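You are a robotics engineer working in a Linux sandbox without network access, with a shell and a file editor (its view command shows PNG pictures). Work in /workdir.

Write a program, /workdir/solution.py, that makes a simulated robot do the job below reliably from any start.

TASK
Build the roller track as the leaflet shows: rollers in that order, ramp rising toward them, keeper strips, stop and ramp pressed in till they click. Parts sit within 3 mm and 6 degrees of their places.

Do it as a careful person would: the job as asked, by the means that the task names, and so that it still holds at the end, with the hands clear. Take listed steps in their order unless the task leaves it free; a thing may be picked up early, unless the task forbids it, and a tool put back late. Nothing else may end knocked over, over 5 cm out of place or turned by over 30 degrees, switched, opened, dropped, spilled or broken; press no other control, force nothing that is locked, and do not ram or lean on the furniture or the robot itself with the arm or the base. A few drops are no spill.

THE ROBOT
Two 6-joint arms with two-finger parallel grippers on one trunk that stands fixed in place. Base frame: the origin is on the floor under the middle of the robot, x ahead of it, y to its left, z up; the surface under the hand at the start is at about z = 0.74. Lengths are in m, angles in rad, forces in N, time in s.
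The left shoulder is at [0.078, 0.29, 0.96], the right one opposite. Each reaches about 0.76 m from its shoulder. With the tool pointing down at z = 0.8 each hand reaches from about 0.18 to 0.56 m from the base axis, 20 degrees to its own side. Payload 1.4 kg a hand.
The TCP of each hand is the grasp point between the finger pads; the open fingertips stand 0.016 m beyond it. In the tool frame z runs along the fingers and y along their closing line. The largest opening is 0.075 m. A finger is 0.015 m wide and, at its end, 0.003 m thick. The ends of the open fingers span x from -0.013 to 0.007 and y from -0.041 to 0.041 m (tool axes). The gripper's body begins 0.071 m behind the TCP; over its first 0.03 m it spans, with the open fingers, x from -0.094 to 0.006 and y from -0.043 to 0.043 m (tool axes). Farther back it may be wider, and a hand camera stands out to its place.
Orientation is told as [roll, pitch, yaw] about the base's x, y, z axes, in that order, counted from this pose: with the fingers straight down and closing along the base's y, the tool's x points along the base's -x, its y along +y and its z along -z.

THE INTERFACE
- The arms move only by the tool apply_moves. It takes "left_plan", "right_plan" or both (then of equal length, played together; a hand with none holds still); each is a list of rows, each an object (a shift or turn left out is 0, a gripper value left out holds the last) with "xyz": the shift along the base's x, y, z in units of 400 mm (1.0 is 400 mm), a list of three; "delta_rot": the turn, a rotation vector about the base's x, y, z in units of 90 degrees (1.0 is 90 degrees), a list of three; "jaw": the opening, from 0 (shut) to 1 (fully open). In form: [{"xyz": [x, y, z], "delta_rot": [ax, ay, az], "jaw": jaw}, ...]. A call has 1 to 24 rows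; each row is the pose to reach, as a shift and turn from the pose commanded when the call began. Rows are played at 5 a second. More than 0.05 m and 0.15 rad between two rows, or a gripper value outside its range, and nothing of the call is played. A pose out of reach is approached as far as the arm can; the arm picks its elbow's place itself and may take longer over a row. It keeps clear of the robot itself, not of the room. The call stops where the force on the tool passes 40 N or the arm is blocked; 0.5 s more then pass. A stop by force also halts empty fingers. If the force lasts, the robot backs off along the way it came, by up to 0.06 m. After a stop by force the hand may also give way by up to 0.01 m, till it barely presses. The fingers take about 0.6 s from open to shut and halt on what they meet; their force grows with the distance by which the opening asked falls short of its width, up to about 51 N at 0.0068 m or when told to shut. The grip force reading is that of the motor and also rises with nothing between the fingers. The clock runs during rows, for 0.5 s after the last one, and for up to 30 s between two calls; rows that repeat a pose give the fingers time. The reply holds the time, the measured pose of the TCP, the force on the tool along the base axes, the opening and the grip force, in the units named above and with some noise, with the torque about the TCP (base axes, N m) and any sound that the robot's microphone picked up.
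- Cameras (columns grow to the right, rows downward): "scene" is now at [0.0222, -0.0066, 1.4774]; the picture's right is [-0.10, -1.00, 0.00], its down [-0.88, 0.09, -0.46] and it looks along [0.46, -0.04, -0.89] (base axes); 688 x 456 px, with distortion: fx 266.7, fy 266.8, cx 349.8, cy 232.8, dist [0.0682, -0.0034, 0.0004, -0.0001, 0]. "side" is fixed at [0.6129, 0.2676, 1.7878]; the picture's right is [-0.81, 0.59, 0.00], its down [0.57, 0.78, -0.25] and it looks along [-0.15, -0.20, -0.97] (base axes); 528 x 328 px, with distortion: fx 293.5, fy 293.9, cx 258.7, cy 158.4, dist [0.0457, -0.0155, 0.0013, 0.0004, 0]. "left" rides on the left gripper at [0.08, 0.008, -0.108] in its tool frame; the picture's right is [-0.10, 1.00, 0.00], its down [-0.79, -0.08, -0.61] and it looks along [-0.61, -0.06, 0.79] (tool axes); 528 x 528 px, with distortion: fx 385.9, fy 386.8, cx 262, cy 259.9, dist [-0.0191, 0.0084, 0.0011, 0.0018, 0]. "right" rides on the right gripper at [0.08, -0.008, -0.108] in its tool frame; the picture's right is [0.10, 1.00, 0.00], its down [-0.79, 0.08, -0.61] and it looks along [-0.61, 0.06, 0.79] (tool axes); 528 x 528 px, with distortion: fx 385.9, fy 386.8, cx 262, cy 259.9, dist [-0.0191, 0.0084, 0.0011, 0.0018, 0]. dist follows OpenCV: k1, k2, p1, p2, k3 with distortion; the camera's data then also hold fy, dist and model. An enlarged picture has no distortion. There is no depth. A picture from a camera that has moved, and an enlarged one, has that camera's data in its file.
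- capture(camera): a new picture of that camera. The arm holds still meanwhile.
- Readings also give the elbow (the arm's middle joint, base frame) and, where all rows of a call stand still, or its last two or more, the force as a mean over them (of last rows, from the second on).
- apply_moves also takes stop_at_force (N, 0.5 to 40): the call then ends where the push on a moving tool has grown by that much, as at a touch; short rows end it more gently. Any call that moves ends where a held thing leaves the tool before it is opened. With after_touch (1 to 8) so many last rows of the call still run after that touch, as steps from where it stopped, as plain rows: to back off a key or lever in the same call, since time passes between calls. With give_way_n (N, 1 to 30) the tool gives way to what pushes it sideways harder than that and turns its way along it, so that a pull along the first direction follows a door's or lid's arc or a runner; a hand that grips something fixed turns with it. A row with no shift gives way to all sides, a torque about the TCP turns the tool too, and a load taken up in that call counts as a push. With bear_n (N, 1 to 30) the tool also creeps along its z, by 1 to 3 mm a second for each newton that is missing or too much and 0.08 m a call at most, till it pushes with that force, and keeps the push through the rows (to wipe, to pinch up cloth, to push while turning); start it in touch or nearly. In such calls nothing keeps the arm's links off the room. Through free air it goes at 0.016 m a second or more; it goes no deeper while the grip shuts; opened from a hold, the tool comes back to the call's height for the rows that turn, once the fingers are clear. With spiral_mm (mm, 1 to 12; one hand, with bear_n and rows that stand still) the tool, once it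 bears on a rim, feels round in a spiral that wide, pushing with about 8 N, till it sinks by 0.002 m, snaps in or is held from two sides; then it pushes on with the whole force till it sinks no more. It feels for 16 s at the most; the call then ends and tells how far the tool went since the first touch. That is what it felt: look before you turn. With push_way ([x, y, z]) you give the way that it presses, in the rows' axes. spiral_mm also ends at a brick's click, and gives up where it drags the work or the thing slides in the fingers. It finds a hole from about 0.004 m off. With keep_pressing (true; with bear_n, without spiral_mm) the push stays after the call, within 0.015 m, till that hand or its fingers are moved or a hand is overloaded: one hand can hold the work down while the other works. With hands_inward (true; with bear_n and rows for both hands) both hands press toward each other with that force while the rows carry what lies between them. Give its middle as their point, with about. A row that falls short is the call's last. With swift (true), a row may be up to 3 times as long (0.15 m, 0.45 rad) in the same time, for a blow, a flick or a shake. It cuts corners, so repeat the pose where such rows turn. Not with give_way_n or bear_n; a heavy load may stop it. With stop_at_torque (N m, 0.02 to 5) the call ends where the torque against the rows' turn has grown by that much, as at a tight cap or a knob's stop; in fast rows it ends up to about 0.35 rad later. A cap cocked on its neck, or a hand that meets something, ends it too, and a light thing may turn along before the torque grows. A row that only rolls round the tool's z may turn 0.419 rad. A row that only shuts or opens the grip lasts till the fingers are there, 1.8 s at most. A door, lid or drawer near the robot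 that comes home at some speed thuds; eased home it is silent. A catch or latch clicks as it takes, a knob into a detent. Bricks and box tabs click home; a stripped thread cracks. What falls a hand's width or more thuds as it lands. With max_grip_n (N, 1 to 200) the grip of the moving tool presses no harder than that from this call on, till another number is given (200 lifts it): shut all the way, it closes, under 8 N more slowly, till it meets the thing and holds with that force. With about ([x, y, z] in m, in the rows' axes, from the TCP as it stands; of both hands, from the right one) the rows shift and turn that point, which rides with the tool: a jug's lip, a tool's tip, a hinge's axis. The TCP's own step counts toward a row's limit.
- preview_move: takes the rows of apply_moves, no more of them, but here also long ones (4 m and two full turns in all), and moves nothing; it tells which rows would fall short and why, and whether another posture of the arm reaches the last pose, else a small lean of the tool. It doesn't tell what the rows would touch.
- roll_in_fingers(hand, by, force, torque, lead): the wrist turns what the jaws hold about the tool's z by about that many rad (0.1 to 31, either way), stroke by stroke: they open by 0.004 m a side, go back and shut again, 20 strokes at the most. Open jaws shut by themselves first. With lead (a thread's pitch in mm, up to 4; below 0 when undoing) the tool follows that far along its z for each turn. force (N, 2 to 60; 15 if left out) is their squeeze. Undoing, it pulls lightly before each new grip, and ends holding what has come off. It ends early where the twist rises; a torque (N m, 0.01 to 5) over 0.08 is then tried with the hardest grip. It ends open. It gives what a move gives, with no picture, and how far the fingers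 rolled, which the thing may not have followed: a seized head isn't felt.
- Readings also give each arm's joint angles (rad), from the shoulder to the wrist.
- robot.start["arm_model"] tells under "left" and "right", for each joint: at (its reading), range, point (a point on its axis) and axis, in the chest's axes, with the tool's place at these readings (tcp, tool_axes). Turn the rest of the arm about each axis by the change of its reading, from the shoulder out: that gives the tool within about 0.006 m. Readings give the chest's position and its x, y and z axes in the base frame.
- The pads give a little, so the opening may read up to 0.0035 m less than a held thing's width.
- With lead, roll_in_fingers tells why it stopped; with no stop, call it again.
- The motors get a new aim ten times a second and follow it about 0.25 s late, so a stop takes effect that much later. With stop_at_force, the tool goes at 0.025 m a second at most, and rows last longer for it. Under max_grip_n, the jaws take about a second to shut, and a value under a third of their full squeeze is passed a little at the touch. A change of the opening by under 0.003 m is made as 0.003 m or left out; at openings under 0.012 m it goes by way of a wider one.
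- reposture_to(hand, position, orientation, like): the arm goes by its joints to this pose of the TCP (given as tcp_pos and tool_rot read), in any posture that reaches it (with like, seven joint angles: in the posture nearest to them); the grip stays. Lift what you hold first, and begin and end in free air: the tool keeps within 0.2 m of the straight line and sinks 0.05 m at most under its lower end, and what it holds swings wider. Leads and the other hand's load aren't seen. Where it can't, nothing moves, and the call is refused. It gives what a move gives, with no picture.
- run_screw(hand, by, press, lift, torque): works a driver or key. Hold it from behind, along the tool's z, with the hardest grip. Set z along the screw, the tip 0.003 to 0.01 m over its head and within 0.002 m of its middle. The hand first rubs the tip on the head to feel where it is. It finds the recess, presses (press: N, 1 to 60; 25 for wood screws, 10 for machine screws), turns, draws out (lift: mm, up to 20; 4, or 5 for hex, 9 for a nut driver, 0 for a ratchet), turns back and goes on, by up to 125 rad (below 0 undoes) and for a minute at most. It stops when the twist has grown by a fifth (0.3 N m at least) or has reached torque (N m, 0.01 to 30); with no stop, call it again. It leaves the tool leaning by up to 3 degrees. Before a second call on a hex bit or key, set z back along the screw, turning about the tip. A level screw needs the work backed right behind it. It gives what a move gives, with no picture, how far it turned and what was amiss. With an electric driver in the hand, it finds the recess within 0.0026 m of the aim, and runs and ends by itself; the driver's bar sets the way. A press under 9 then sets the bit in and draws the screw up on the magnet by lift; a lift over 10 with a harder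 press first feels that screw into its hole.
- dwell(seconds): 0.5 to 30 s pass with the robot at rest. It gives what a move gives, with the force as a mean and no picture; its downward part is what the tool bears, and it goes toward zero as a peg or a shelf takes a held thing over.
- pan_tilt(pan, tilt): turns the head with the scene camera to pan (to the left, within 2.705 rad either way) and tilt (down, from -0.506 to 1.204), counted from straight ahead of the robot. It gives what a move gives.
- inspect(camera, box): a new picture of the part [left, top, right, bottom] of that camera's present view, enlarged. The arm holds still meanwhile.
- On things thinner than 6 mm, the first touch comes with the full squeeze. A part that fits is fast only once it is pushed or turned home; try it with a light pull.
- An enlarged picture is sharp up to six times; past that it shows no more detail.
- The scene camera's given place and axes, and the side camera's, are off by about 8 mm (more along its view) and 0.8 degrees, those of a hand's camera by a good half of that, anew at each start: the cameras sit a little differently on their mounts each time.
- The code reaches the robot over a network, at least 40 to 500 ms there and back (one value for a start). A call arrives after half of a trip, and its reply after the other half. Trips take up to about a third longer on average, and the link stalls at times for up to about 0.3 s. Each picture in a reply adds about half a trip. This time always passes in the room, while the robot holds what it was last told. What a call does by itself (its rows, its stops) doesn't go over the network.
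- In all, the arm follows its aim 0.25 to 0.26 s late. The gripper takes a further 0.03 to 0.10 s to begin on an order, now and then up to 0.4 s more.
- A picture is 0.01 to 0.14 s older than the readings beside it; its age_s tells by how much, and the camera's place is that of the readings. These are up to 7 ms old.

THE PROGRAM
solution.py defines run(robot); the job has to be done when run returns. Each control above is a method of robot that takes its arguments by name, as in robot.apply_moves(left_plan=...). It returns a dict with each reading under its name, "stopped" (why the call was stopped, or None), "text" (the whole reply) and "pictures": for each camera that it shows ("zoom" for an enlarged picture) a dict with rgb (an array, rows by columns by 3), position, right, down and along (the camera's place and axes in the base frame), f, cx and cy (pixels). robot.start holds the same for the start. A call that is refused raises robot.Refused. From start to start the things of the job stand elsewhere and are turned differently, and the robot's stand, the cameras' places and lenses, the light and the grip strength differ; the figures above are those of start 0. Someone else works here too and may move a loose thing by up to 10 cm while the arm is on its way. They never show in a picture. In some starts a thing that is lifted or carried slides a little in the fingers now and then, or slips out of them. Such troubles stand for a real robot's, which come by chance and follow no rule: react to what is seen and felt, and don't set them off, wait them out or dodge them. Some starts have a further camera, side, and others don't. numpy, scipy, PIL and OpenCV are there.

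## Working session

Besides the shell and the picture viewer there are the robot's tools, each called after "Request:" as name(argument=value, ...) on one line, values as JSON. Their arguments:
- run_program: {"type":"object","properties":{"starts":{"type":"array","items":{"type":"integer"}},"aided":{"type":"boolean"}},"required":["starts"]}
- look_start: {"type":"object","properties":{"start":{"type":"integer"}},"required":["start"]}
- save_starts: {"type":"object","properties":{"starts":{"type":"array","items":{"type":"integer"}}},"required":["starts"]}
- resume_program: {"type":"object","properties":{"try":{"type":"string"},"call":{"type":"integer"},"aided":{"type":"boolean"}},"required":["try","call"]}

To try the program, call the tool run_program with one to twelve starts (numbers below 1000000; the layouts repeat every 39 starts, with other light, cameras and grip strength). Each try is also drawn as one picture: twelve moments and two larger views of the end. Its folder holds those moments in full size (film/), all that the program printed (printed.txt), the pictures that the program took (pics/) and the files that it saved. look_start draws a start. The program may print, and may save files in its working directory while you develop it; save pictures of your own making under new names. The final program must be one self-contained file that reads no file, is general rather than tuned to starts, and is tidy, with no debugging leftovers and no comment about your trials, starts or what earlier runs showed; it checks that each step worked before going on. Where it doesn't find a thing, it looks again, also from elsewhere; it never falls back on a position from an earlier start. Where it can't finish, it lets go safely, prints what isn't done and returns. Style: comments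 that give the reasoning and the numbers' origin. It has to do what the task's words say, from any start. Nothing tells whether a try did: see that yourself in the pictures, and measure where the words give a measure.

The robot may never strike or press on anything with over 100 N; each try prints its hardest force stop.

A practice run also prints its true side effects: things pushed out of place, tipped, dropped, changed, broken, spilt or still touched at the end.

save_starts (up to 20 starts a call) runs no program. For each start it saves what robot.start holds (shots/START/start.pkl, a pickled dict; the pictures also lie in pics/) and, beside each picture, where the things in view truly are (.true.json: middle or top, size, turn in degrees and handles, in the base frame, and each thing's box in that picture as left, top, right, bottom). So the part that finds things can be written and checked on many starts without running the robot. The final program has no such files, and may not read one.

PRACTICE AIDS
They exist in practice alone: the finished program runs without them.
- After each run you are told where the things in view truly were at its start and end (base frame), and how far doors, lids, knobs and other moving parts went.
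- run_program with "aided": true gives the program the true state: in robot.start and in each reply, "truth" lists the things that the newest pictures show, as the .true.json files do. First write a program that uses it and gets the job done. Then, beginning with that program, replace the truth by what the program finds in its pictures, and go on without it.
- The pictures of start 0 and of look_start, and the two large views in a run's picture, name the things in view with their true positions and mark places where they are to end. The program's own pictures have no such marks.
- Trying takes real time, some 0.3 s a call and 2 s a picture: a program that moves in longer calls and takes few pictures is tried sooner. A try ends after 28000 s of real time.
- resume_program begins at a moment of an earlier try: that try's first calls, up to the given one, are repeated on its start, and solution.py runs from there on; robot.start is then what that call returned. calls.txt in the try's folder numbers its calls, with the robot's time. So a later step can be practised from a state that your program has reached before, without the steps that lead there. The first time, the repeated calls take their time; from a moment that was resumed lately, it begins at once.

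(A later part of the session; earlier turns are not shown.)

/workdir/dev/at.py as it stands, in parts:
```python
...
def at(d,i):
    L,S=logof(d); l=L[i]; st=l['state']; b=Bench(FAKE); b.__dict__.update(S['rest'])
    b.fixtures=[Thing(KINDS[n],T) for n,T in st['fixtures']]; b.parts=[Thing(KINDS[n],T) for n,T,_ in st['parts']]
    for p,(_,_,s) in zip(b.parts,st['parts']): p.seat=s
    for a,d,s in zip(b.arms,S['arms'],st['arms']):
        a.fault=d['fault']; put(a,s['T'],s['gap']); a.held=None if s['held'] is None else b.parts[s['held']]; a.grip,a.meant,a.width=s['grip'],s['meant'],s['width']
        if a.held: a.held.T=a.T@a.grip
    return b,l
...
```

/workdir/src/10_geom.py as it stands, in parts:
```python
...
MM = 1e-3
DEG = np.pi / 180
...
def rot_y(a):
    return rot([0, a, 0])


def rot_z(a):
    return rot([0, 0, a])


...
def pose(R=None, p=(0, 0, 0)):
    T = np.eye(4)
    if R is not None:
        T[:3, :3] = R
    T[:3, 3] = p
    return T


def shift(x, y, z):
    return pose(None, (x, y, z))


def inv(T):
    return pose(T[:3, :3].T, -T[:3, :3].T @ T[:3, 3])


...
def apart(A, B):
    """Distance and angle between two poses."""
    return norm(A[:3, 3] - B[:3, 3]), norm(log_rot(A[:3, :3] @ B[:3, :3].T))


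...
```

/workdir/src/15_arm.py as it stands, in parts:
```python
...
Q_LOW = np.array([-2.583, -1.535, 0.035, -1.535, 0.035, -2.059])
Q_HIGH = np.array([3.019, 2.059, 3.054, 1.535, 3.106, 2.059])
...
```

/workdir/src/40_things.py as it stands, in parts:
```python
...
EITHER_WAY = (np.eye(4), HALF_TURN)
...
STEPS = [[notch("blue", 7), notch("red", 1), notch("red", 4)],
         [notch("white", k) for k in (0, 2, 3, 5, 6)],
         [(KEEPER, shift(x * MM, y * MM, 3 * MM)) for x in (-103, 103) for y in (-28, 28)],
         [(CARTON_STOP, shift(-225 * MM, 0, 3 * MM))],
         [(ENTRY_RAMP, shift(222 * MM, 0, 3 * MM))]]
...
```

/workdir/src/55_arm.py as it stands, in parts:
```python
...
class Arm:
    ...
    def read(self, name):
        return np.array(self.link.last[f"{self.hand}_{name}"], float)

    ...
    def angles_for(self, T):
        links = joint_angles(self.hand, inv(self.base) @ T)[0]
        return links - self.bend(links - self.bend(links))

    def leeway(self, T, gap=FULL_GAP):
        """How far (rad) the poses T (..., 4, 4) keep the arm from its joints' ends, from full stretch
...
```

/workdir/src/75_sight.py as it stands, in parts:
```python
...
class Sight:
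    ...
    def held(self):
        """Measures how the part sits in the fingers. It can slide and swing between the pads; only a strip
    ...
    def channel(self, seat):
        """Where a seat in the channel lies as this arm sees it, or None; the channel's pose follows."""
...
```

```bash
cd /workdir; cat src/80_work.py
```

```text
# ---------------------------------------------------------------- taking, passing and putting parts

def clear_of(terrain, T, points):
    """The tool's pose straight above T in which these points of it are clear of everything."""
    return moved(T, UP * max(0.0, terrain.shortfall(apply(T, points))))


class Handler:
    def __init__(self, bench):
        self.bench, self.arms = bench, bench.arms
        self.trying = None  # the arm at work, and the pose that it is to take

    def close_on(self, arm, part, grasps, i):
        arm.fingers(0.0)
        note(" gap %.1f of %.1f force %.0f" % (arm.gap * 1e3, grasps.width[i] * 1e3, arm.read("finger_force")))
        # The pads give by up to 3.5 mm.
        if not grasps.width[i] - 0.005 < arm.gap < grasps.span[i] + 0.003:
            raise Trouble(f"the fingers missed the {part.kind.name}")
        # The pads turn and centre the part; in their plane it stays where they found it.
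        off = (inv(arm.T) @ part.T @ grasps.at[i])[:3, 3] * [1, 0, 1]
        arm.held, arm.width = part, grasps.width[i]
        arm.grip = arm.meant = shift(*off) @ inv(grasps.held[i])

    def check_hold(self, arm):
        sight = Sight(self.bench, arm)
        if arm.gap < arm.width - 0.005 or not sight.held():
            raise Trouble(f"the {arm.held.kind.name} slipped")
        return sight

    def find(self, sight, part):
        """Sets a lying part's pose right. A low camera may have something in its way, so it also looks from higher up."""
        if not sight.loose(part):
            sight.arm.settle(moved(sight.tool, 0.055 * UP), tries=1)
            if not Sight(self.bench, sight.arm).loose(part):
                raise Trouble(f"the {part.kind.name} is not where it was")

    def look_over(self, plan, trust):
        """Brings a hand over the part and finds its exact pose; gives that arm and the best grasp.
        With trust, a part that is found in its seat needs neither."""
        bench, part = self.bench, plan.part
        for _ in range(3):
            (cost, arm, i), g = plan.first_step(), plan.grasps
            if arm is None and part.lies_at(bench.channel.T @ plan.seat):
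                return None, None
            if arm is None:
                raise Trouble(f"no way to take the {part.kind.name}")
            T = part.T @ g.at[i]
            self.trying = arm, T
            note("pick", part.kind.name, arm.hand, "cost %.1f" % cost, np.round(part.middle, 3), describe(g, i))
            bench.park(bench.other(arm))
            hover = moved(clear_of(bench.terrain(), T, hand_points(FULL_GAP)), 0.012 * UP)
            # Wide open fingers hide least of the part, but near the robot's body there is no room for them.
            gap = FULL_GAP if arm.leeway(hover) > 0.1 else min(g.span[i] + SPARE, FULL_GAP)
            arm.travel(moved(hover, RUN_UP * UP), bench.terrain(), jaw=gap)
            arm.settle(hover, tries=1)
            sight = Sight(bench, arm)
            if trust and norm(apply(bench.channel.T @ plan.seat, part.kind.middle) - part.middle) < 0.02:
                if sight.channel(plan.seat) is not None and sight.sits(part, plan.seat):
                    return None, None
            self.find(sight, part)
            far, turn = apart(T, part.T @ g.at[i])
            if far < 0.007 and turn < 8 * DEG:
                return arm, i
        raise Trouble(f"the pictures of the {part.kind.name} disagree")

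    def pick(self, arm, part, g, i):
        # Where there is room the fingers open wider, since one that comes down on a part's edge tips it.
        T, spans, rest = part.T @ g.at[i], g.span[i] + np.arange(0, 0.013, 0.004), self.bench.terrain(part)
        costs = np.maximum.accumulate(hand_costs(arm, rest, np.array([T] * len(spans)), spans))
        gap = min(spans[np.argmin(costs - 100 * spans)] + SPARE, FULL_GAP)
        if g is GRASPS[ROLLER]:  # the fingertips must shut over the walls on which it rests
            T = moved(T, np.clip(rest.shortfall(apply(T, finger_points(g.width[i]))) - MM, 0, 0.003) * UP)
        start = clear_of(self.bench.terrain(), T, hand_points(gap))
        arm.fingers(gap)
        # A lying strip's edges are 4 and 5 mm high; only a touch gets the fingertips surely that low.
        lower = 0.008 * (part.kind is KEEPER and abs(part.T[2, 2]) < 0.5)
        aim = moved(T, -lower * UP)
        for _ in range(3):
            arm.settle(start)
            arm.glide(start, aim)
            if lower or (arm.T - T)[2, 3] > -0.0022:
                break
            note(" deep", np.round((arm.T - T)[:3, 3] * 1e3, 1))
            aim = moved(aim, 0.8 * (T - arm.T)[:3, 3])  # a joint that turns back on the way may overshoot
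        note(" down", np.round((arm.T - T)[:3, 3] * 1e3, 1), arm.read("ft_force"), "open %.0f" % (gap * 1e3))
        if (arm.T - T)[2, 3] > max(0.0055, lower):
            raise Trouble(f"the fingers met something beside the {part.kind.name}")
        self.close_on(arm, part, g, i)
        arm.nudge(0.05 * UP, 6)
        self.check_hold(arm)

    def drag(self, plan):
        """Pulls a part that no hand can take, with the shut fingertips pressed on it."""
        bench, part, (arm, T, pull, end) = self.bench, plan.part, plan.way
        self.trying = arm, T
        note("drag", part.kind.name, arm.hand, np.round(T[:3, 3], 3), np.round(T[:3, 2], 2), np.round(pull, 3))
        bench.park(bench.other(arm))
        above = moved(clear_of(bench.terrain(), T, hand_points(0)), 0.005 * UP)
        arm.travel(moved(above, RUN_UP * UP), bench.terrain(), jaw=0.0)
        arm.settle(above, tries=2)
        was = part.T
        self.find(Sight(bench, arm), part)
        T = moved(T, apply(part.T @ inv(was), T[:3, 3]) - T[:3, 3])
        # An aim 14 mm too low presses with about 4 N; the hand then trails its aim by 7 mm.
        pressed = moved(T, -0.014 * UP)
        done = moved(pressed, pull + 0.007 * unit(pull))
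        arm.glide(above, pressed)
        arm.glide(pressed, done, 0.004)
        arm.glide(done, moved(T, pull + 0.04 * UP))
        part.T, part.trail = end, part.trail + [was]
        bench.review()

    def hand_over(self, giver, T, grasps, i):
        bench, part, taker = self.bench, giver.held, self.bench.other(giver)
        note("to", taker.hand, describe(grasps, i))
        bench.park(taker)
        self.trying = giver, T @ inv(giver.grip)
        giver.travel(T @ inv(giver.grip), bench.terrain())
        giver.settle(T @ inv(giver.grip), tries=1)
        self.check_hold(giver)
        at, gap = part.T @ grasps.at[i], min(grasps.width[i] + 3 * SPARE, FULL_GAP)
        back = -at[:3, 2]
        self.trying = taker, at
        taker.retreat = back, gap
        taker.travel(moved(at, STAND_OFF * back), bench.terrain_with(giver), jaw=gap)
        taker.settle(moved(at, 0.04 * back), back=back, tries=1)
        self.check_hold(giver)
        if not Sight(bench, taker).offered(part):
            raise Trouble(f"the {part.kind.name} doesn't show to the other hand")
        at = part.T @ grasps.at[i]
        start = moved(at, 0.022 * back)
        taker.settle(start, back=back)
        taker.glide(start, at)
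        note(" in", np.round((taker.T - at)[:3, 3] * 1e3, 1))
        self.close_on(taker, part, grasps, i)
        taker.retreat, giver.retreat = None, (-giver.T[:3, 2], min(giver.width + 2 * SPARE, FULL_GAP))
        self.withdraw(giver)
        self.check_hold(taker)
        return taker

    def withdraw(self, arm):
        """Takes a hand away from the other one. If the robot finds them too near, it cuts the calls short
        until a row leads far enough out."""
        (back, gap), arm.held, arm.retreat = arm.retreat, None, None
        arm.fingers(gap, may_stop=True)
        arm.nudge(0.038 * back, 1 if arm.adrift else 3, may_stop=True)
        arm.nudge(0.062 * back, 2, may_stop=True)
        self.bench.park(arm)

    def line_up(self, arm, goal, seat):
        """Holds the part just above its goal and gives that goal as a picture shows it, with the part."""
        for _ in range(3):
            T = goal @ inv(arm.grip)
            self.trying = arm, T
            points = np.vstack([hand_points(arm.gap), apply(arm.grip, arm.held.kind.skin)])
            above = clear_of(self.bench.terrain(), T, points)
            if apart(arm.T, above)[0] > 0.05:
                arm.travel(moved(above, RUN_UP * UP), self.bench.terrain())
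            arm.settle(above, tries=2)
            sight = self.check_hold(arm)
            if seat is not None:
                goal = sight.channel(seat)
                if goal is None:
                    raise Trouble("the channel is not where it was")
            far, turn = apart(T, goal @ inv(arm.grip))
            if far < 0.003 and turn < 2 * DEG:
                break
        return goal, (above - T)[2, 3]

    def let_go(self, arm, spare=SPARE):
        part = arm.held
        part.T = arm.T @ arm.grip
        arm.fingers(arm.width + spare)
        arm.held = None
        arm.nudge(0.04 * UP, 6)

    def sink(self, arm, T, rim, deep, lift, rubs=()):
        """Lowers the part toward T in short stages, and tells whether it got deep enough. The fits leave 0.4 mm
        a side, and the hand lands that far off by chance; so a part that comes down on a rim is rubbed round on it."""
        level, rubs = rim - 0.006, list(rubs)
        arm.approach(moved(T, level * UP), run=lift + 0.012 - level)
        if norm((arm.T - T)[:2, 3]) > 0.0025:  # the approach went astray
            rubs, level = [], -1.0
        while True:
            high = (arm.T - T)[2, 3]
            note("   sink %.0f" % (level * 1e3), np.round((arm.T - T)[:3, 3] * 1e3, 1), arm.read("ft_force"))
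            if high < 0.0025 or -0.01 < level <= 0 and high < deep:
                return True
            # Friction alone leaves the hand up to 4 mm short of its aim.
            if high - level < 0.007 and level > -0.005:
                level, was = max(level - 0.007, -0.005), level
                arm.glide(moved(T, was * UP), moved(T, level * UP), 0.004)
            elif rubs:
                level, radius = max(high - 0.007, -0.005), rubs.pop(0)
                turns = np.linspace(0, 1, 19)
                arm.trace([moved(T, rot_z(3 * np.pi * t) @ [radius * min(1, 6 * t, 6 - 6 * t), 0, level]) for t in turns])
                note("   rub %.1f" % (radius * 1e3))
            else:
                arm.learn(moved(T, high * UP))
                arm.glide(moved(T, (high - 0.007) * UP), moved(T, lift * UP))
                return False

    def slot_in(self, arm, channel, seat, skew):
        """A strip fits between its groove's end blocks more closely than a picture can place it. So it goes in
        slanting, inner end first: down along the wall's outside, then on against the middle block, then level.
        At first its upper end is swung out by `skew` degrees, so that it is the lower one that finds the wall."""
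        along, out = np.sign(seat[:2, 3])

        def at(back, beside, high, slant=5, skew=0):
            """The tool's pose with the strip that far off its seat (mm, degrees)."""
            off = pose(rot_z(along * out * skew * DEG) @ rot_y(-along * slant * DEG),
                       np.array([along * back, out * (beside + 100 * skew * DEG), high]) * MM)
            return channel @ shift(*seat[:3, 3]) @ off @ pose(seat[:3, :3]) @ inv(arm.grip)

        def off_by(T):
            return (arm.T - T)[:3, 3] @ channel[:3, :3] * [along, out, 1] / MM

        # The lower end passes the wall's top 4 mm outside of it, and lies against it before it meets the lip.
        top, leaning, low = [at(10, beside, high, 5, skew) for beside, high in ((4.5, 42), (-2.5, 20), (-2.5, 11))]
        arm.approach(leaning, unit((top - leaning)[:3, 3]), 0.035)
        note("   wall", np.round(off_by(leaning), 1), arm.read("ft_force"))
        if off_by(leaning)[2] < 5 and norm(off_by(leaning)) < 15:
            arm.glide(leaning, low, 0.003)
        note("   low", np.round(off_by(low), 1), arm.read("ft_force"))
        if off_by(low)[2] > 5 or abs(off_by(low)[1]) > 7:  # on the lip, or outside of it
            arm.glide(arm.T, at(10, 4.5, 50))
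            return False
        for back in range(5, -16, -4):
            low, was = at(back, -1, 11), low
            arm.glide(was, low, 0.002)
            note("   slide", back, np.round(off_by(low), 1), arm.read("ft_force"))
            # The block shows as a lag, which friction alone can bring to 7 mm for a moment.
            if off_by(low)[0] > (4.5 if back < 0 else 9):
                break
        end = back + off_by(low)[0]
        down = at(end - 3, -1, -1, 0)
        arm.glide(low, down, 0.003)
        note("   level", np.round(off_by(down), 1), arm.read("ft_force"))
        arm.glide(down, at(end, 0, 2, 0))
        return True

    def insert(self, arm, seat):
        part, fit = arm.held, FITS[arm.held.shape]
        aim = moved(seat, fit.drop * UP)
        # The camera tells least how a long part points, and how far off a small one is. So these are varied.
        for attempt, (skew, nearer) in enumerate(((1, 0), (2.2, 1.7), (0, -1.7), (1, 3.2), (2.2, -3.2), (-1, 0))):
            goal, lift = self.line_up(arm, self.bench.channel.T @ aim, aim)
            if part.kind is KEEPER:
                done = self.slot_in(arm, goal @ inv(aim), seat, skew)
            else:
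                T = goal @ inv(arm.grip)
                T = moved(T, nearer * MM * unit(np.cross(UP, T[:3, 1])))
                done = self.sink(arm, T, fit.rim - fit.drop, fit.deep - fit.drop, lift, (0.0015, 0.003))
            if done:
                break
        else:
            raise Trouble(f"the {part.kind.name} doesn't go in")
        note("inserted", attempt)
        self.let_go(arm, SPARE * 0.6)
        part.T = self.bench.channel.T @ (shift(*seat[:3, 3]) if part.kind.round else seat)
        arm.fingers(max(arm.gap, 0.04))
        sight = Sight(self.bench, arm)
        sight.channel(seat)
        if not sight.sits(part, seat):
            sight.loose(part)
            raise Trouble(f"the {part.kind.name} is not in its seat")

    def set_down(self, arm, goal):
        goal, lift = self.line_up(arm, goal, None)
        self.sink(arm, goal @ inv(arm.grip), 0.006, 0.0, lift)
        self.let_go(arm)

    def put_away(self, arm):
        """Sets what the hand holds on the mat, however it is held."""
        terrain = self.bench.terrain()
        points = np.vstack([hand_points(arm.gap)[::4], apply(arm.grip, arm.held.kind.skin[::5])])
        # The hand tilts as far as it must to lay a roller or a strip nearly flat.
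        length = arm.grip[:3, :3] @ (Y * arm.held.kind.round + X * (arm.held.kind is KEEPER))
        out = min((0, 20, -20, 40, -40), key=lambda out: max(abs(tool_turn(0, out)[2] @ length), 0.2))
        tools = np.array([pose(R, (x, y, TABLE - (points @ R[2]).min())) for yaw in range(0, 360, 45)
                          for R in [tool_turn(yaw, out)] for x in np.arange(0.24, 0.58, 0.03) for y in np.arange(-0.6, 0.6, 0.03)])
        P = carried(tools, points)
        blocked = (terrain.room(P) < len(MARGINS)) | ~self.bench.mat[cell(P)] & (P[..., 2] < TABLE + 0.04)
        costs = reach_costs(arm, tools, arm.gap + SPARE) + blocked.sum(1) + 10 * np.abs(tools[:, 0, 3] - 0.35)
        T = tools[costs.argmin()]
        note("put away", arm.held.kind.name, np.round(T[:3, 3], 3), "%.1f" % costs.min())
        arm.travel(moved(T, 0.04 * UP), terrain)
        arm.approach(moved(T, 0.015 * UP))
        arm.glide(moved(T, 0.015 * UP), T, 0.004, may_stop=True)
        self.let_go(arm)

    def press(self, part, along, limit):
        """Presses on a part, `along` off its middle, with the shut fingertips till it snaps or the force
        reads the limit. Tells whether it snapped, and how far above its seat the first touch came."""
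        bench, terrain, top = self.bench, self.bench.terrain(part), np.array([along, 0, FITS[part.shape].top])
        spot = apply(part.T, top)
        tools = [fingertips_on(arm, spot, (0, 8, 16, 24, -12, -24)) for arm in self.arms]
        costs = np.array([goal_costs(arm, terrain, T, np.zeros(len(T))) for arm, T in zip(self.arms, tools)])
        k, i = np.unravel_index(costs.argmin(), costs.shape)
        arm, T = self.trying = self.arms[k], tools[k][i]
        note("press", part.kind.name, arm.hand, "%.1f" % costs.min(), np.round(T[:3, 2], 2))
        bench.park(bench.other(arm))
        arm.travel(moved(T, (0.016 + RUN_UP) * UP), bench.terrain(), jaw=0.0)
        arm.settle(moved(T, 0.016 * UP), tries=1)
        seat = Sight(bench, arm).channel(part.seat)
        if seat is None:
            raise Trouble("the channel is not where it was")
        T = moved(T, apply(seat, top) - spot)
        above = moved(T, 0.016 * UP)
        arm.settle(above)
        snaps = bench.link.snaps
        arm.glide(above, moved(T, -0.007 * UP), 0.004)
        q, touch = arm.q, arm.T
        high = (touch - T)[2, 3]
        note("   touch", np.round((touch - T)[:3, 3] * 1e3, 1), arm.read("ft_force"))
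        # The strips lie near the channel's edge, so the push leans 6 degrees toward its middle, lest it tip.
        way = bench.channel.T[:3, :3] @ unit([0, -0.1 * np.sign(part.seat[1, 3]), -1])
        push, force = 4.0, 0.0
        while -0.005 < high < 0.008 and bench.link.snaps == snaps and force < limit and push < 50 and not arm.adrift:
            push, was = push + np.clip((limit + 1 - force) / 2, 1.5, 7), push
            arm.bear(q, np.outer(np.linspace(was, push, 3)[1:], way))
            force = norm(arm.read("ft_force"))
            note("   press %.0f" % push, np.round((arm.T - T)[:3, 3] * 1e3, 1), arm.read("ft_force"))
        # The arm eases off slowly: the channel is light, and a hand that springs back drags it along.
        if not arm.adrift:
            arm.bear(q, np.outer(np.linspace(push, 0, 6)[1:], way))
        arm.glide(touch, moved(above, 0.02 * UP))
        return bench.link.snaps > snaps, high

    def move(self, plan, trust):
        """Takes a part a stage toward its seat, and tells whether it is there."""
        bench, part = self.bench, plan.part
        arm = next((arm for arm in self.arms if arm.held is part), None)
        if arm is None:
            arm, i = self.look_over(plan, trust)
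            if arm is None:
                return True
            self.pick(arm, part, plan.grasps, i)
        for _ in range(4):
            what, T, i = plan.next_stop(arm)
            if what is None:
                break
            if what == "air":
                arm = self.hand_over(arm, T, plan.grasps, i)
                continue
            if what == "goal" or part.kind.round:
                self.insert(arm, moved(inv(bench.channel.T) @ T, -FITS[part.shape].drop * UP))
            else:
                self.set_down(arm, T)
            return what == "goal"
        self.put_away(arm)
        raise Trouble(f"no way on for the {part.kind.name}")

    def get_clear(self):
        """After a trouble: the hands go up and away, and keep only what they still surely hold."""
        if self.trying:
            self.trying[0].shunned.append(self.trying[1])
        for arm in sorted(self.arms, key=lambda arm: arm.retreat is None):
            if arm.held and arm.gap < arm.width - 0.005:
                arm.held = None
            if arm.retreat is not None:
                self.withdraw(arm)
            elif arm.T[2, 3] < TABLE + 0.1:
                if not arm.held:
                    arm.fingers(arm.gap + SPARE, may_stop=True)
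                arm.nudge(0.05 * UP, 6, may_stop=True)
```

```bash
cd /workdir; cat src/62_grasps.py src/65_plan.py
```

```text
# ---------------------------------------------------------------- ways to hold a part

X, Y = np.eye(3)[:2]
LOOSE = 20.0  # the added cost of a hold in which a part tends to twist; it only serves to shift that part


def tool_on(point, closing, approach, tilt=0, depth=0):
    """A tool pose whose fingers lie over a point and end `depth` beyond it (mm), tilted about the closing line."""
    approach = rot(closing * tilt * DEG) @ approach
    return pose(np.c_[np.cross(closing, approach), closing, approach], (point + depth * approach) * MM - TIP * approach)


def grasp(held, width, cost, at=None, span=None):
    """held: the tool's pose in the part's frame, with the part flat to the pads and `width` mm wide.
    A grasp from askew begins `at` another pose, where the part spans more. cost: how poor a hold it is."""
    return held, width * MM, cost, held if at is None else at, (span or width) * MM


def fits_hand(kind, held, width):
    """Whether the part keeps off the palm, and touches the fingers only where they are to take it."""
    P = apply(inv(held), kind.skin[::4])
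    beside = np.c_[P[:, 0], np.abs(P[:, 1]) - width / 2, P[:, 2]]
    return PALM.gap(P[::2]).min() > 0.006 and ONE_FINGER.gap(beside[beside[:, 1] > MM]).min(initial=1.0) > 0


class Grasps:
    """A table of grasps, each also with the hand turned half round, and on each of the part's twins."""

    def __init__(self, kind, rows):
        table = [(twin @ held @ flip, width, cost, twin @ at @ flip, span)
                 for held, width, cost, at, span in rows for flip in EITHER_WAY
                 if fits_hand(kind, held @ flip, width) for twin in kind.twins]
        keys = np.round([np.r_[row[3][:3].ravel(), row[1]] for row in table], 5) + 0.0
        table = [table[i] for i in np.unique(keys, axis=0, return_index=True)[1]]
        self.held, self.width, self.cost, self.at, self.span = [np.array(column) for column in zip(*table)]
        self.square = np.abs(self.at - self.held).max((1, 2)) < 0.03
        if kind is CARTON_STOP:  # the camera can't tell how it has swung if it sees it from straight above or below
            self.cost += 3 * (np.abs(unit((self.held @ MOUNTS["left"])[:, :3, 3] - kind.middle)[:, 2]) > 0.93)


def roller_grasps():
    """By its end faces, above the hubs. That centres it in the one direction in which it fits tightly."""
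    for above, cost in ((9.5, 0), (11.5, 0.6)):
        yield grasp(tool_on(above * UP, Y, -UP), 40, cost)


def fallen_roller_grasps():
    """Across the drum. One that stands on end is taken aslant, so that the hand can lay it flat."""
    for tilt in range(-60, 61, 20):
        for along in (0, 10, -10):
            yield grasp(tool_on(along * Y, X, -UP, tilt, 3), 36.2, abs(along) / 10)


def standing_strip_grasps():
    """Across the head, at the places that come to lie between two rollers."""
    for x in (0, 52, -52):
        for tilt in range(-30, 31, 10):
            for depth, lean in ((8.5, 0), (6, 0), (6, 10), (6, 20)):
                point, R = np.array([x, 0, 38 - depth]), rot_x(lean * DEG)
                cost = (tilt / 30) ** 2 + abs(x) / 100 + (8.5 - depth) / 3 + lean / 4
                yield grasp(tool_on(point, Y, -UP, tilt), 13.2, cost, tool_on(point, R @ Y, R @ -UP, tilt), 13.2 + lean / 8)


def lying_strip_grasps():
    """From the head's top to the web's edge, or to the step under the head.

    Many strips lie beyond the reach of an upright hand. Fingertips that end at different heights
    lean the hand; and a tilted hand that comes from askew turns the strip toward the robot.
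    """
    ways = [(0, web, head, (web + 2) / 2 * (web > -2) + (head + 1) / 4 * (head > -1))
            for web, head in ((-3, -3), (-1.5, -1.5), (-1.2, -5), (0.3, -5), (-1.2, 1.5), (0.3, 0.3))]
    ways += [(30, 3, 3 - 8 * np.tan(lean * DEG), 4 + lean / 10 + LOOSE * (lean > 25)) for lean in (15, 25, 33, 40)]
    for x in range(-80, 81, 20):
        for tilt in (0, -15, 15, -30, 30, 45, -45):
            for z, low, top, cost in ways:
                # A tilted fingertip ends in a corner, 6 mm from its middle.
                tip = np.array([x, (low + top) / 2 + 6 * np.sin(abs(tilt) * DEG), (38 + z) / 2])
                closing = unit([0, top - low, 38 - z])
                axes = np.array([closing, np.cross(closing, -X)])
                for askew in (0, 15, 28)[:3 if abs(tilt) >= 30 and top > 0 and z == 0 else 1]:
                    R = rot_y(-askew * np.sign(tilt) * DEG)
                    more = (tilt / 30) ** 2 + (x / 70) ** 2 + askew / 3 + LOOSE * (askew > 0)
                    yield grasp(tool_on(tip, *axes, tilt), 38 - z, cost + more, tool_on(tip, *axes @ R.T, tilt),
                                (38 - z) / np.cos(askew * DEG) + 24 * np.tan(askew * DEG))


def stop_grasps():
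    for tilt in range(0, 181, 15):
        for z in (50, 60):
            yield grasp(tool_on(z * UP, Y, -UP, tilt, 7), 50, 0.3 + (z - 50) / 30)
        if tilt >= 90:
            yield grasp(tool_on(12 * UP, Y, -UP, tilt, 7), 43.2, 0.8)
    for tilt in range(0, 91, 15):
        yield grasp(tool_on(56 * UP, X, -UP, tilt, 7), 20.8, 0)


def ramp_grasps():
    for tilt in range(-180, 180, 15):
        for point, cost in (((0, 0, 18), 0), ((-3, 0, 29), 0.4), ((0, 0, 10), 0.4)):
            yield grasp(tool_on(np.array(point), Y, -UP, tilt, 6), 43.2, cost)
        for z, cost in ((18, 0), (26, 0.4)):
            yield grasp(tool_on(z * UP, X, -UP, tilt, 5), 29.2, cost)
    # By as much as stands out of its pocket, in case it has to come out again.
    yield grasp(tool_on(30 * UP, X, -UP, 0, 5), 29.2, 3)
    yield grasp(tool_on(np.array([-6, 0, 36]), Y, -UP, 0, 4), 43.2, 4)


GRASPS = {kind.shape: Grasps(kind, rows) for kind, rows in (
    (ROLLERS["white"], roller_grasps()), (KEEPER, [*standing_strip_grasps(), *lying_strip_grasps()]),
    (CARTON_STOP, stop_grasps()), (ENTRY_RAMP, ramp_grasps()))}
ACROSS_DRUM = Grasps(ROLLERS["white"], fallen_roller_grasps())


class Fitting:
    """How a part goes into its seat, by heights over that seat (mm). rim: where it can first catch;
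    drop: where it is let go; deep: from here on it finds its way alone; top: where it is pressed."""

    def __init__(self, rim, drop, deep, top=0.0):
        self.rim, self.drop, self.deep, self.top = np.array([rim, drop, deep, top]) * MM


FITS = {ROLLER: Fitting(14, 0, 2.5), STRIP: Fitting(29, 5, 9, 39), STOP: Fitting(29, 4, 12, 71), RAMP: Fitting(29, 10, 14, 40.5)}


# ---------------------------------------------------------------- planning

NEVER = 1000.0
TIP_COSTS = np.array([NEVER, 8, 3, 1.2, 0.5, 0.1, 0])  # by the number of MARGINS kept
BODY_COSTS = np.array([NEVER, NEVER, 8, 4, 1.5, 0.4, 0])
SPARE = 0.008  # the fingers open this much wider than the part
STAND_OFF = 0.09  # from this far back a hand comes to take a part from the other
HAND_HULL = make_gripper(FULL_GAP).hull


def carried(T, P):
    """The points P (n, 3), or a set for each pose, moved by each of the poses T."""
    return P @ T[:, :3, :3].transpose(0, 2, 1) + T[:, None, :3, 3]


def reach_costs(arm, T, gap):
    leeway = arm.leeway(T, np.minimum(gap, FULL_GAP))
    slant = np.arccos(np.clip(-T[..., 2, 2], -1, 1))
    costs = np.where(leeway > 0.06, 3 * np.clip(1 - leeway / 0.3, 0, 1) ** 2 + slant ** 2, NEVER)
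    for bad in arm.shunned:
        costs += 3 * (np.linalg.norm((T - bad) * [0.08, 0.08, 0.08, 1], axis=(-2, -1)) < 0.03)
    return costs


def over_mat(T, width):
    """Which of the tool poses keep the hand off the mat."""
    fingers = ONE_FINGER.hull + np.multiply.outer(width / 2, Y)[:, None]
    P = np.concatenate([fingers, fingers * [1, -1, 1], np.broadcast_to(PALM.hull, (len(T),) + PALM.hull.shape)], 1)
    return (carried(T, P)[..., 2] + np.where(P[..., 2] > -0.012, 1.5, -5) * MM).min(1) > TABLE


def hand_costs(arm, terrain, T, width, spare=SPARE):
    """What it costs the arm to stand at the poses T and to open and shut there."""
    costs = reach_costs(arm, T, width + spare) + NEVER * ~over_mat(T, width + spare)
    tip = np.tile(FINGER_POINTS[:, 2] > -0.012, 2)
    for step in ("body", "open", "shut"):
        i = np.flatnonzero(costs < NEVER)
        room = terrain.room(carried(T[i], BODY_POINTS if step == "body" else finger_points(width[i] + spare * (step == "open"))))
        cost = BODY_COSTS[room] if step == "body" else np.where(tip, TIP_COSTS[room], BODY_COSTS[room]) / 2
        costs[i] += cost.max(1, initial=0) + NEVER * (cost >= NEVER / 2).any(1)
    return costs


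FIELD_LOW, FIELD_STEP = np.array([-0.125, -0.09, -0.23]), 0.003


@cache
def hand_field(gap_mm):
    """Distances from a hand, in a grid round it."""
    free = np.ones((88, 61, 93), bool)
    free[tuple(np.round((make_gripper(gap_mm * MM).skin(0.003) - FIELD_LOW) / FIELD_STEP).astype(int).T)] = False
    return (distance_transform_edt(free) * FIELD_STEP).astype(np.float32)


@cache
def taking_hands(shape):
    """The grasps by which a part can be taken from the other hand, and for each the points of the
    taking hand and of its way in."""
    g = GRASPS[shape]
    takers = np.flatnonzero(g.square & (g.width < 0.02 if shape is STRIP else True))
    P = np.concatenate([finger_points(g.width[takers] + k * SPARE)[:, k::9] for k in (0, 2)], 1)
    P = np.concatenate([P, P[:, P[0, :, 2] > 0] - 0.03 * UP, np.broadcast_to(BODY_POINTS[::4], (len(P),) + BODY_POINTS[::4].shape)], 1)
    return takers, carried(g.at[takers], P).astype(np.float32)


@cache
def meeting_costs(shape, held, width):
    """What each of those grasps costs while the first hand holds the part. held: that tool pose, flattened."""
    field, back = hand_field(round((width + SPARE) / MM)), inv(np.reshape(held, (4, 4)))
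    takers, points = taking_hands(shape)
    at = points @ (back[:3, :3].T / FIELD_STEP).astype(np.float32)
    at = (at + ((back[:3, 3] - FIELD_LOW) / FIELD_STEP + 0.5).astype(np.float32)).astype(np.int32)
    room = field.ravel()[np.ravel_multi_index(np.moveaxis(at, -1, 0), field.shape, mode="clip")].min(1)
    # The robot refuses to move once the middle of one camera is within about 45 mm of the other hand.
    T = back @ GRASPS[shape].at[takers]
    cameras = T[:, :3, :3] @ CAMERA + T[:, :3, 3], np.einsum("ni,nij->nj", CAMERA - T[:, :3, 3], T[:, :3, :3])
    room = np.minimum(room, np.minimum(*map(PALM.gap, cameras)) - 0.048)
    return np.where(room > 0.008, 2 * np.clip(1 - room / 0.025, 0, 1), NEVER)


def meeting_places(kind):
    """Poses in which one hand can offer a part to the other, well above the bench."""
    tips = [(pitch, roll) for pitch in (0, -22, 22) for roll in (-45, 45, -20, 20, -70, 70)] + [(0, 0)]
    for x, yaws in ((0.32, (0, 25, -25, 70, -70)), (0.39, (0, 45, -45, 90))):
        for yaw in yaws:
            for pitch, roll in tips:
                for spin in range(0, 360, 180 if kind is KEEPER else 90):
                    R = rot_z(yaw * DEG) @ rot_y(pitch * DEG) @ rot_x(roll * DEG) @ rot_z(spin * DEG)
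                    yield pose(R, [x, 0, TABLE + 0.12 + 0.07 * abs(np.sin(pitch * DEG))] - R @ kind.middle)


def fingertips_on(arm, spot, leans=(0, 20, 30, 40, 48, -20, -35, -48)):
    """Tool poses that put the lowest corner of the shut fingertips on the spot, or their flat ends if upright."""
    away, tips = heading(spot - arm.shoulder[:3, 3]), ONE_FINGER.hull[ONE_FINGER.hull[:, 2] > 0]
    tips = np.vstack([tips, tips * [1, -1, 1]])
    turns = [rot_z(away + side * DEG) @ rot_y(-lean * DEG) @ rot_z(spin * DEG) @ DOWN
             for lean in leans for side in (0, 25, -25, 60, -60)[:5 if lean else 1] for spin in range(0, 360, 30)]
    return np.array([pose(R, spot - R @ tips[tips @ R[2] < (tips @ R[2]).min() + 0.5 * MM].mean(0)) for R in turns])


def trailed(kind, T, spot, pull):
    """The poses through which a part at T goes when pulled at a spot. A strip's far end follows like a trailer."""
    poses = []
    tail = apply(T, [-0.095 * np.sign((spot - T[:3, 3]) @ T[:3, 0]), 0, 0.013])
    for step in np.linspace(0, 1, 7)[1:]:
        there = spot + step * pull
        turn = wrap(heading(tail - there) - heading(tail - spot)) if kind is KEEPER else 0.0
        poses.append(shift(*there) @ pose(rot_z(turn)) @ shift(*-spot) @ T)
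    return np.array(poses)


class Dragging:
    """Plans how to pull a part, with the shut fingertips pressed on it, to where a hand can take it."""

    PULLS = [length * rot_z(a)[0] for length in (0.025, 0.045, 0.07, 0.1) for a in np.arange(16) * np.pi / 8]

    def __init__(self, bench, part, seat):
        self.bench, self.part, self.seat, self.grasps = bench, part, seat, GRASPS[part.shape]
        self.rest, g = bench.terrain(part), self.grasps
        # The grasps that keep clear of the mat do so wherever the part is pulled.
        usable = np.flatnonzero(over_mat(part.T @ g.at, g.span + SPARE))
        self.usable = usable[np.argsort(g.cost[usable])][::1 + len(usable) // 400]
        self.good = self.usable[g.cost[self.usable] < g.cost[self.usable].min(initial=NEVER) + 4]
        held_fast = part.lies_at(bench.channel.T @ seat) or part.kind.round and any(map(part.lies_at, cradles(bench.fixtures)))
        self.cost, self.way = (NEVER, None) if held_fast or not len(usable) else self.best()

    def spots(self, T):
        """Where the part can be pressed on: a strip near its ends, the others in the middle."""
        kind, top = self.part.kind, raise_to(np.zeros(GRID, np.float32), self.part.shape, T)
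        spots = apply(T, [(-0.085, 0, 0.013), (0.085, 0, 0.013)] if kind is KEEPER else [kind.middle])
        return np.c_[spots[:, :2], top[cell(spots)]]

    def pulls(self, T, spot):
        """The pulls that run into nothing, each with the pose after it. The part may come off what it lies on."""
        skin = self.part.kind.skin[::4]
        rubbing, on_mat = (self.rest.room(apply(T, skin)) < 3).sum(), self.bench.mat[cell(apply(T, skin))].mean()
        for pull in self.PULLS:
            poses = trailed(self.part.kind, T, spot, pull)
            P = carried(poses, skin)
            if (self.rest.room(P) < 3).sum(1).max() <= rubbing and self.bench.mat[cell(P[-1])].mean() >= min(on_mat, 0.9):
                yield pull, poses[-1]

    def lack(self, T):
        """How far the good grasps are from being within reach; it shows the way when one pull isn't enough."""
        return min(np.maximum(0.25 - arm.leeway(T @ self.grasps.at[self.good], self.grasps.span[self.good]), 0).min() for arm in self.bench.arms)

    def taking_cost(self, T):
        g, i = self.grasps, self.usable
        return min((g.cost[i] + hand_costs(arm, self.rest, T @ g.at[i], g.span[i])).min() for arm in self.bench.arms)

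    def hands(self, spot):
        """For each arm that can put its fingertips on the spot: its best tool poses, and their costs."""
        for arm in self.bench.arms:
            tools = fingertips_on(arm, spot)
            costs = self.hand_costs(arm, tools)
            best = np.argsort(costs)[:min(24, (costs < NEVER).sum())]
            if len(best):
                yield arm, tools[best], costs[best]

    def hand_costs(self, arm, tools):
        return hand_costs(arm, self.rest, shift(0, 0, 0.004) @ tools, np.zeros(len(tools)), 0)

    def ways(self, T):
        """All that a hand can do with the part at T: its cost, and arm, tool pose, pull and the part's pose after it."""
        for spot in self.spots(T):
            hands = list(self.hands(spot))
            for pull, end in self.pulls(T, spot) if hands else ():
                costs = [(own + self.hand_costs(arm, shift(*pull) @ tools), arm, tools) for arm, tools, own in hands]
                cost, arm, tools = min(costs, key=lambda c: c[0].min())
                # Going back to where it has lain before leads nowhere.
                again = any(far < 0.015 and turn < 5 * DEG for far, turn in (apart(end, was) for was in self.part.trail))
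                if cost.min() < NEVER:
                    yield 2 + 0.4 * cost.min() + 10 * norm(pull) + 20 * again, (arm, tools[cost.argmin()], pull, end)

    def best(self):
        """The cost of the pulls, four at most, that end with the part easiest to take; and the first of them."""
        starts, best = [(0.0, self.part.T, None)], (NEVER, None)
        for depth in range(4):
            ends = [(spent + cost, way[3], first or way) for spent, T, first in starts for cost, way in self.ways(T)]
            ends.sort(key=lambda end: end[0] + 30 * self.lack(end[1]))
            for spent, T, first in ends[:20] + ends[20::1 + len(ends) // 25]:
                best = min(best, (spent + self.taking_cost(T), first), key=lambda b: b[0])
            note(" drag depth", depth, len(ends), "%.1f" % best[0])
            if best[0] < 14 + 8 * depth:
                break
            starts = []
            for end in ends:
                if len(starts) < 5 and all(np.dot(apart(end[1], other[1]), (1, 0.1)) > 0.04 + 0.02 * depth for other in starts):
                    starts.append(end)
        return best


def goal_costs(arm, terrain, T, width):
    """From an upright hand the camera sees best whether a part lies over its place."""
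    return hand_costs(arm, terrain, T, width, SPARE / 2) + 8 * (1 + T[:, 2, 2])


def rough_costs(bench, kind, parts, seats):
    """What it costs to bring each of the parts to each of the seats, with no other part in the way."""
    g, terrain = GRASPS[kind.shape], bench.terrain(*bench.parts)
    goals = [bench.channel.T @ moved(seat, FITS[kind.shape].drop * UP) for seat in seats]
    takes = np.array([[hand_costs(arm, terrain, p.T @ g.at, g.span) + g.cost + 1 for arm in bench.arms] for p in parts])
    puts = np.array([[np.min([goal_costs(arm, terrain, T @ twin @ g.held, g.width) for twin in kind.twins], axis=0)
                      for arm in bench.arms] for T in goals])
    straight = (takes[:, None] + puts).min((2, 3))
    passed = (takes.min(2)[:, None] + puts.min(2)[:, ::-1]).min(2) + (NEVER if kind.round else 8)
    there = [[p.lies_at(bench.channel.T @ seat) for seat in seats] for p in parts]
    return np.where(there, 0.0, np.minimum(np.minimum(straight, passed), 30.0))


class Plan:
    """The cheapest ways to get a part to one of its goals: straight, by setting it down and taking
    it anew, or from hand to hand. A stop on the way is (what, the part's pose there, cost)."""

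    def __init__(self, bench, part, seat):
        self.bench, self.arms, self.part, self.seat = bench, bench.arms, part, seat
        self.grasps, self.terrain = GRASPS[part.shape], bench.terrain(part)
        goal = bench.channel.T @ moved(seat, FITS[part.shape].drop * UP)
        self.stops = [("goal", goal @ twin, 0.0) for twin in part.kind.twins]
        self.takers = self.onward = None

    def widen(self):
        """Takes in the stops on the way, for up to two changes of grip."""
        g, kind = self.grasps, self.part.kind
        self.stops += [("rest", T, 5.0) for T in self.bench.resting_places(self.part, self.terrain)]
        if not kind.round:
            self.stops += [("air", T, 5.0) for T in meeting_places(kind)]
        self.takers = i = taking_hands(self.part.shape)[0]
        # For each arm, stop and taking grasp: the cost from there on.
        self.onward = np.full((2, len(self.stops), len(i)), NEVER)
        there = [self.stop_costs(k, g.held[i], g.width[i]) for k in (0, 1)]
        for _ in range(2):
            self.onward = np.array([c + g.cost[i] + self.to_go(k, g.held[i], g.width[i], c).min(0) for k, c in enumerate(there)])

    def stop_costs(self, k, held, widths):
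        """What it costs arm k to stand at each stop, with each of these grasps."""
        arm, rows = self.arms[k], []
        for what, T, cost in self.stops:
            tools = T @ held
            if what == "air":
                wrist = carried(tools, -WRIST_TO_TCP[None])[:, 0] - apply(T, self.part.kind.middle)
                low = carried(tools, HAND_HULL)[..., 2].min(1) < TABLE + 0.07
                costs = reach_costs(arm, tools, widths + 3 * SPARE) + NEVER * (low | (wrist[:, 1] * SIDE[arm.hand] < 0.02))
                i = np.flatnonzero(costs < NEVER)
                costs[i] += NEVER * (arm.leeway(tools[i] @ shift(0, 0, -STAND_OFF), widths[i] + 3 * SPARE) < 0)
                rows.append(cost / 2 + costs)
            elif what == "rest":
                rows.append(cost / 2 + hand_costs(arm, self.terrain, tools, widths, SPARE / 2))
            else:
                rows.append(goal_costs(arm, self.terrain, tools, widths))
        return np.array(rows)

    def to_go(self, k, held, widths, there=None):
        """For each stop and each of these grasps of arm k, the cost of all that remains if that stop is next."""
        total = self.stop_costs(k, held, widths) if there is None else there.copy()
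        if self.stops[-1][0] == "air":
            meet = np.array([meeting_costs(self.part.shape, tuple(T.ravel()), w) for T, w in zip(held, widths)])
        for s, (what, _, _) in enumerate(self.stops):
            if what == "rest":
                total[s] += self.onward[:, s].min()
            elif what == "air":
                good = self.onward[1 - k, s] < NEVER
                total[s] += (meet[:, good] + self.onward[1 - k, s, good]).min(1, initial=NEVER)
        return total

    def first_step(self):
        """From where the part lies: the cost of the whole way, the arm that takes it, and the grasp."""
        g, best = self.grasps, (NEVER, None, None)
        for k, arm in enumerate(self.arms):
            costs = hand_costs(arm, self.terrain, self.part.T @ g.at, g.span) + g.cost + NEVER * (g.cost >= LOOSE)
            i = np.argsort(costs)[:min((costs < NEVER).sum(), 250)]
            if len(i):
                costs = costs[i] + self.to_go(k, g.held[i], g.width[i]).min(0)
                best = min(best, (costs.min(), arm, i[costs.argmin()]), key=lambda b: b[0])
        if best[0] > 6 and self.onward is None:  # a stop on the way costs that much at least
            self.widen()
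            return self.first_step()
        return best

    def next_stop(self, arm):
        """For the part as the arm now holds it: what comes next (None: nothing will do), the part's pose
        there, and the other hand's grasp."""
        # Fingers that hold a roller too deep land on the walls, and it drops the last bit.
        k, held = self.arms.index(arm), inv(arm.grip) @ shift(0, 0, -0.003 * self.part.kind.round)
        total = self.to_go(k, held[None], np.array([arm.width]))[:, 0]
        if total.min() > 8 and self.onward is None:
            self.widen()
            return self.next_stop(arm)
        what, T, _ = self.stops[total.argmin()]
        note("next", what, "cost %.1f" % total.min(), np.round(T[:3, 3], 3))
        if total.min() >= NEVER or what != "air":
            return what if total.min() < NEVER else None, T, None
        costs = meeting_costs(self.part.shape, tuple(held.ravel()), arm.width) + self.onward[1 - k, total.argmin()]
        return what, T, self.takers[costs.argmin()]


class Detour(Plan):
    """For a part that lies so that no grasp leads on to its seat: any grasp will do to get it to the free mat."""

    def first_step(self):
        g = self.grasps = ACROSS_DRUM if self.part.kind.round else self.grasps
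        costs = np.array([hand_costs(arm, self.terrain, self.part.T @ g.at, g.span) + g.cost for arm in self.arms])
        k, i = np.unravel_index(costs.argmin(), costs.shape)
        return costs[k, i], self.arms[k] if costs[k, i] < NEVER else None, i

    def next_stop(self, arm):
        return None, None, None
```

```bash
cd /workdir; cat > /tmp/a.py <<'E'
exec(open('/workdir/dev/at.py').read())
b,l=at('runs/040_start34',89); arm=b.arms[0]
seat=shift(-0.103,-0.028,0.003)
for s in [p[1] for p in STEPS[2]]:
    print(np.round((b.channel.T@s)[:3,3],3),end=' ')
print(np.round(arm.held.T[:3,3],3))
seat=min([p[1]@tw for p in STEPS[2] for tw in EITHER_WAY],key=lambda s:np.dot(apart(b.channel.T@s,arm.held.T),(1,.1)))
along,out=np.sign(seat[:2,3]); channel=b.channel.T
def at_(back, beside, high, slant=5, skew=0):
    off = pose(rot_z(along * out * skew * DEG) @ rot_y(-along * slant * DEG), np.array([along * back, out * (beside + 100 * skew * DEG), high]) * MM)
    return channel @ shift(*seat[:3, 3]) @ off @ pose(seat[:3, :3]) @ inv(arm.grip)
print(Q_LOW,Q_HIGH)
for T in (arm.T,at_(0,0,5,0),at_(10,4.5,42),at_(10,-2.5,20),at_(10,-2.5,11)):
    print(np.round(arm.angles_for(T),3),np.round(arm.leeway(T,0.013),3))
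E
python3 /tmp/a.py; cat src/15_arm.py | sed -n 1,89p
```

```text
[0.503 0.045 0.743] [0.559 0.047 0.743] [ 0.508 -0.16   0.743] [ 0.563 -0.159  0.743] [0.503 0.045 0.789]
[-2.583 -1.535  0.035 -1.535  0.035 -2.059] [3.019 2.059 3.054 1.535 3.106 2.059]
[ 0.55   0.974  0.961  1.18   1.589 -1.002] 0.34
[ 0.551  1.027  1.027  1.072  1.59  -1.002] 0.407
[ 0.569  1.018  0.899  1.259  1.663 -0.981] 0.279
[ 0.562  1.069  0.889  1.217  1.664 -0.988] 0.268
[ 0.562  1.078  0.909  1.188  1.664 -0.988] 0.288

# ---------------------------------------------------------------- the arm's geometry

# Ranges, and the joints' places at zero angles (from robot.start["arm_model"]; the same for both
# arms but mirrored).
Q_LOW = np.array([-2.583, -1.535, 0.035, -1.535, 0.035, -2.059])
Q_HIGH = np.array([3.019, 2.059, 3.054, 1.535, 3.106, 2.059])
UPPER_ARM, FOREARM, WRIST_LINK = 0.264, float(np.hypot(0.06, 0.245)), 0.074
WRIST_TO_TCP = np.array([0.044, 0.0, 0.1663])  # tool axes
LEAST_BEND = 0.12  # the elbow is never straightened further; that costs 1 mm of reach
WORKING_BEND = 0.38  # with the elbow straighter than this the readings stray by up to a centimetre


def chain(hand, q):
    """Tool pose, and a point on and the direction of each joint's axis, at joint angles q."""
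    s = SIDE[hand]
    points = np.array([[0.06, 0.3 * s, 0.96], [0.08, 0.3 * s, 0.96], [0.08, 0.3 * s, 1.224],
                       [0.02, 0.3 * s, 1.469], [0.02, 0.3 * s, 1.543], [0.02, 0.3 * s, 1.543]])
    axes = np.array([[0, 0, -s], [0, 1, 0], [0, 1, 0], [0, 1, 0], [-s, 0, 0], [0, 1, 0]], float)
    T = np.eye(4)
    for i in range(6):
        R = rot(axes[i] * q[i])
        T = T @ pose(R, points[i] - R @ points[i])
        points[i], axes[i] = apply(T, points[i]), T[:3, :3] @ axes[i]
    return T @ pose([[1, 0, 0], [0, 0, -s], [0, s, 0]], [0.064, 0.1337 * s, 1.543]), points, axes


def joint_angles(hand, T):
    """Joint angles for the tool poses T (..., 4, 4), elbow up, and how far the arm could still stretch."""
    s = SIDE[hand]
    R = T[..., :3, :3]
    W = T[..., :3, 3] - R @ WRIST_TO_TCP - [0.06, 0.3 * s, 0.96]
    swing = np.arctan2(W[..., 1], W[..., 0])
    c, n = np.cos(swing)[..., None], np.sin(swing)[..., None]
    outward, sideways, upward = c * R[..., 0, :] + n * R[..., 1, :], c * R[..., 1, :] - n * R[..., 0, :], R[..., 2, :]
    q5 = np.arccos(np.clip(-s * sideways[..., 2], -1, 1))
    pitch = np.arctan2(outward[..., 2], upward[..., 2]) % (2 * np.pi)
    out = np.hypot(W[..., 0], W[..., 1]) - 0.02 - WRIST_LINK * np.sin(pitch)
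    high = W[..., 2] - WRIST_LINK * np.cos(pitch)
    span = np.hypot(out, high)
    bend = np.arccos(np.clip((span ** 2 - UPPER_ARM ** 2 - FOREARM ** 2) / (2 * UPPER_ARM * FOREARM), -1, np.cos(LEAST_BEND)))
    q2 = np.arctan2(out, high) - np.arctan2(FOREARM * np.sin(bend), UPPER_ARM + FOREARM * np.cos(bend))
    q3 = bend + np.arctan2(0.06, 0.245)
    across = np.cos(pitch)[..., None] * outward - np.sin(pitch)[..., None] * upward
    q6 = s * np.arctan2(across[..., 1], across[..., 0])
    return np.stack([-s * swing, q2, q3, pitch - q2 - q3, q5, q6], -1), UPPER_ARM + FOREARM - MM - span


def tool_poses(hand, q):
    """The tool poses for many sets of joint angles q (..., 6)."""
    s, flat = SIDE[hand], q.reshape(-1, 6)
    leans = np.cumsum(flat[:, 1:4], axis=1) - [0, np.arctan2(0.06, 0.245), 0]
    out, high = 0.02 + np.sin(leans) @ (UPPER_ARM, FOREARM, WRIST_LINK), np.cos(leans) @ (UPPER_ARM, FOREARM, WRIST_LINK)
    T = np.tile(np.eye(4), (len(flat), 1, 1))
    T[:, :3, :3] = (Rotation.from_euler("ZYX", np.c_[-s * flat[:, 0], leans[:, 2], -s * flat[:, 4]]).as_matrix()
                    @ Rotation.from_rotvec(np.outer(flat[:, 5], [0, 1, 0])).as_matrix() @ [[1, 0, 0], [0, 0, -s], [0, s, 0]])
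    T[:, :3, 3] = np.c_[0.06 + out * np.cos(flat[:, 0]), s * (0.3 - out * np.sin(flat[:, 0])), 0.96 + high] + T[:, :3, :3] @ WRIST_TO_TCP
    return T.reshape(q.shape[:-1] + (4, 4))


CAMERA = np.array([90, 0, -120]) * MM  # the middle of its housing, in tool axes
# The shut hand as balls (tool axes: x, y, z, radius; and the side on which each moves as the fingers open):
# fingertips, the fingers' roots, the body's corners, camera and wrist.
HAND_BALLS = np.array([(x, side * y, z, radius, side * opens) for side in (1, -1) for x, y, z, radius, opens in (
    (0, 0, 10, 7, 1), (0, 12, -55, 12, 1), (-45, 12, -50, 12, 1), (-85, 12, -55, 13, 1), (0, 32, -78, 13, 0), (-85, 32, -78, 13, 0))]
    + [(*CAMERA / MM, 28, 0), (-44, 0, -166, 40, 0)]) * [MM, MM, MM, MM, 0.5]
DECK = np.array([0.163, 0.47, 0.865])  # the robot refuses to move a hand in here: x, y and z of the corner


def body_room(hand, T, q, gap):
    """How far hands at the poses T (joint angles q) stay from the deck, the head's post and the own upper arm."""
    balls = HAND_BALLS[:, :3] + np.multiply.outer(gap, np.outer(HAND_BALLS[:, 4], [0, 1, 0]))
    P = balls @ np.swapaxes(T[..., :3, :3], -1, -2) + T[..., None, :3, 3]
    swing, lean = -SIDE[hand] * q[..., :1], q[..., 1:2]
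    outward = np.stack([np.cos(swing), np.sin(swing), 0 * swing], -1)
    along = outward * np.sin(lean)[..., None] + UP * np.cos(lean)[..., None]
    off = P - [0.06, 0.3 * SIDE[hand], 0.96] - 0.02 * outward
    off -= along * np.clip((off * along).sum(-1, keepdims=True), -0.03, UPPER_ARM)
    room = np.min([np.linalg.norm(off, axis=-1) - 0.045, np.hypot(P[..., 0], P[..., 1]) - 0.06,
                   np.max([P[..., 0] - DECK[0], np.abs(P[..., 1]) - DECK[1], P[..., 2] - DECK[2]], axis=0)], axis=0)
    return (room - HAND_BALLS[:, 3]).min(-1)


def gravity_torques(hand, q):
    """The joints' loads (N m) under guessed link masses; only their trend with posture matters."""
    T, P, A = chain(hand, q)
    masses = np.array([0, 1.2, 1.0, 0.4, 0.35, 0.8])
    centres = np.vstack([P[0], (P[1:4] + P[2:5]) / 2, P[4], apply(T, [-0.03, 0, -0.09])])
    return np.array([np.cross(masses[i:] @ (centres[i:] - P[i]), -9.81 * UP) @ A[i] for i in range(6)])
```

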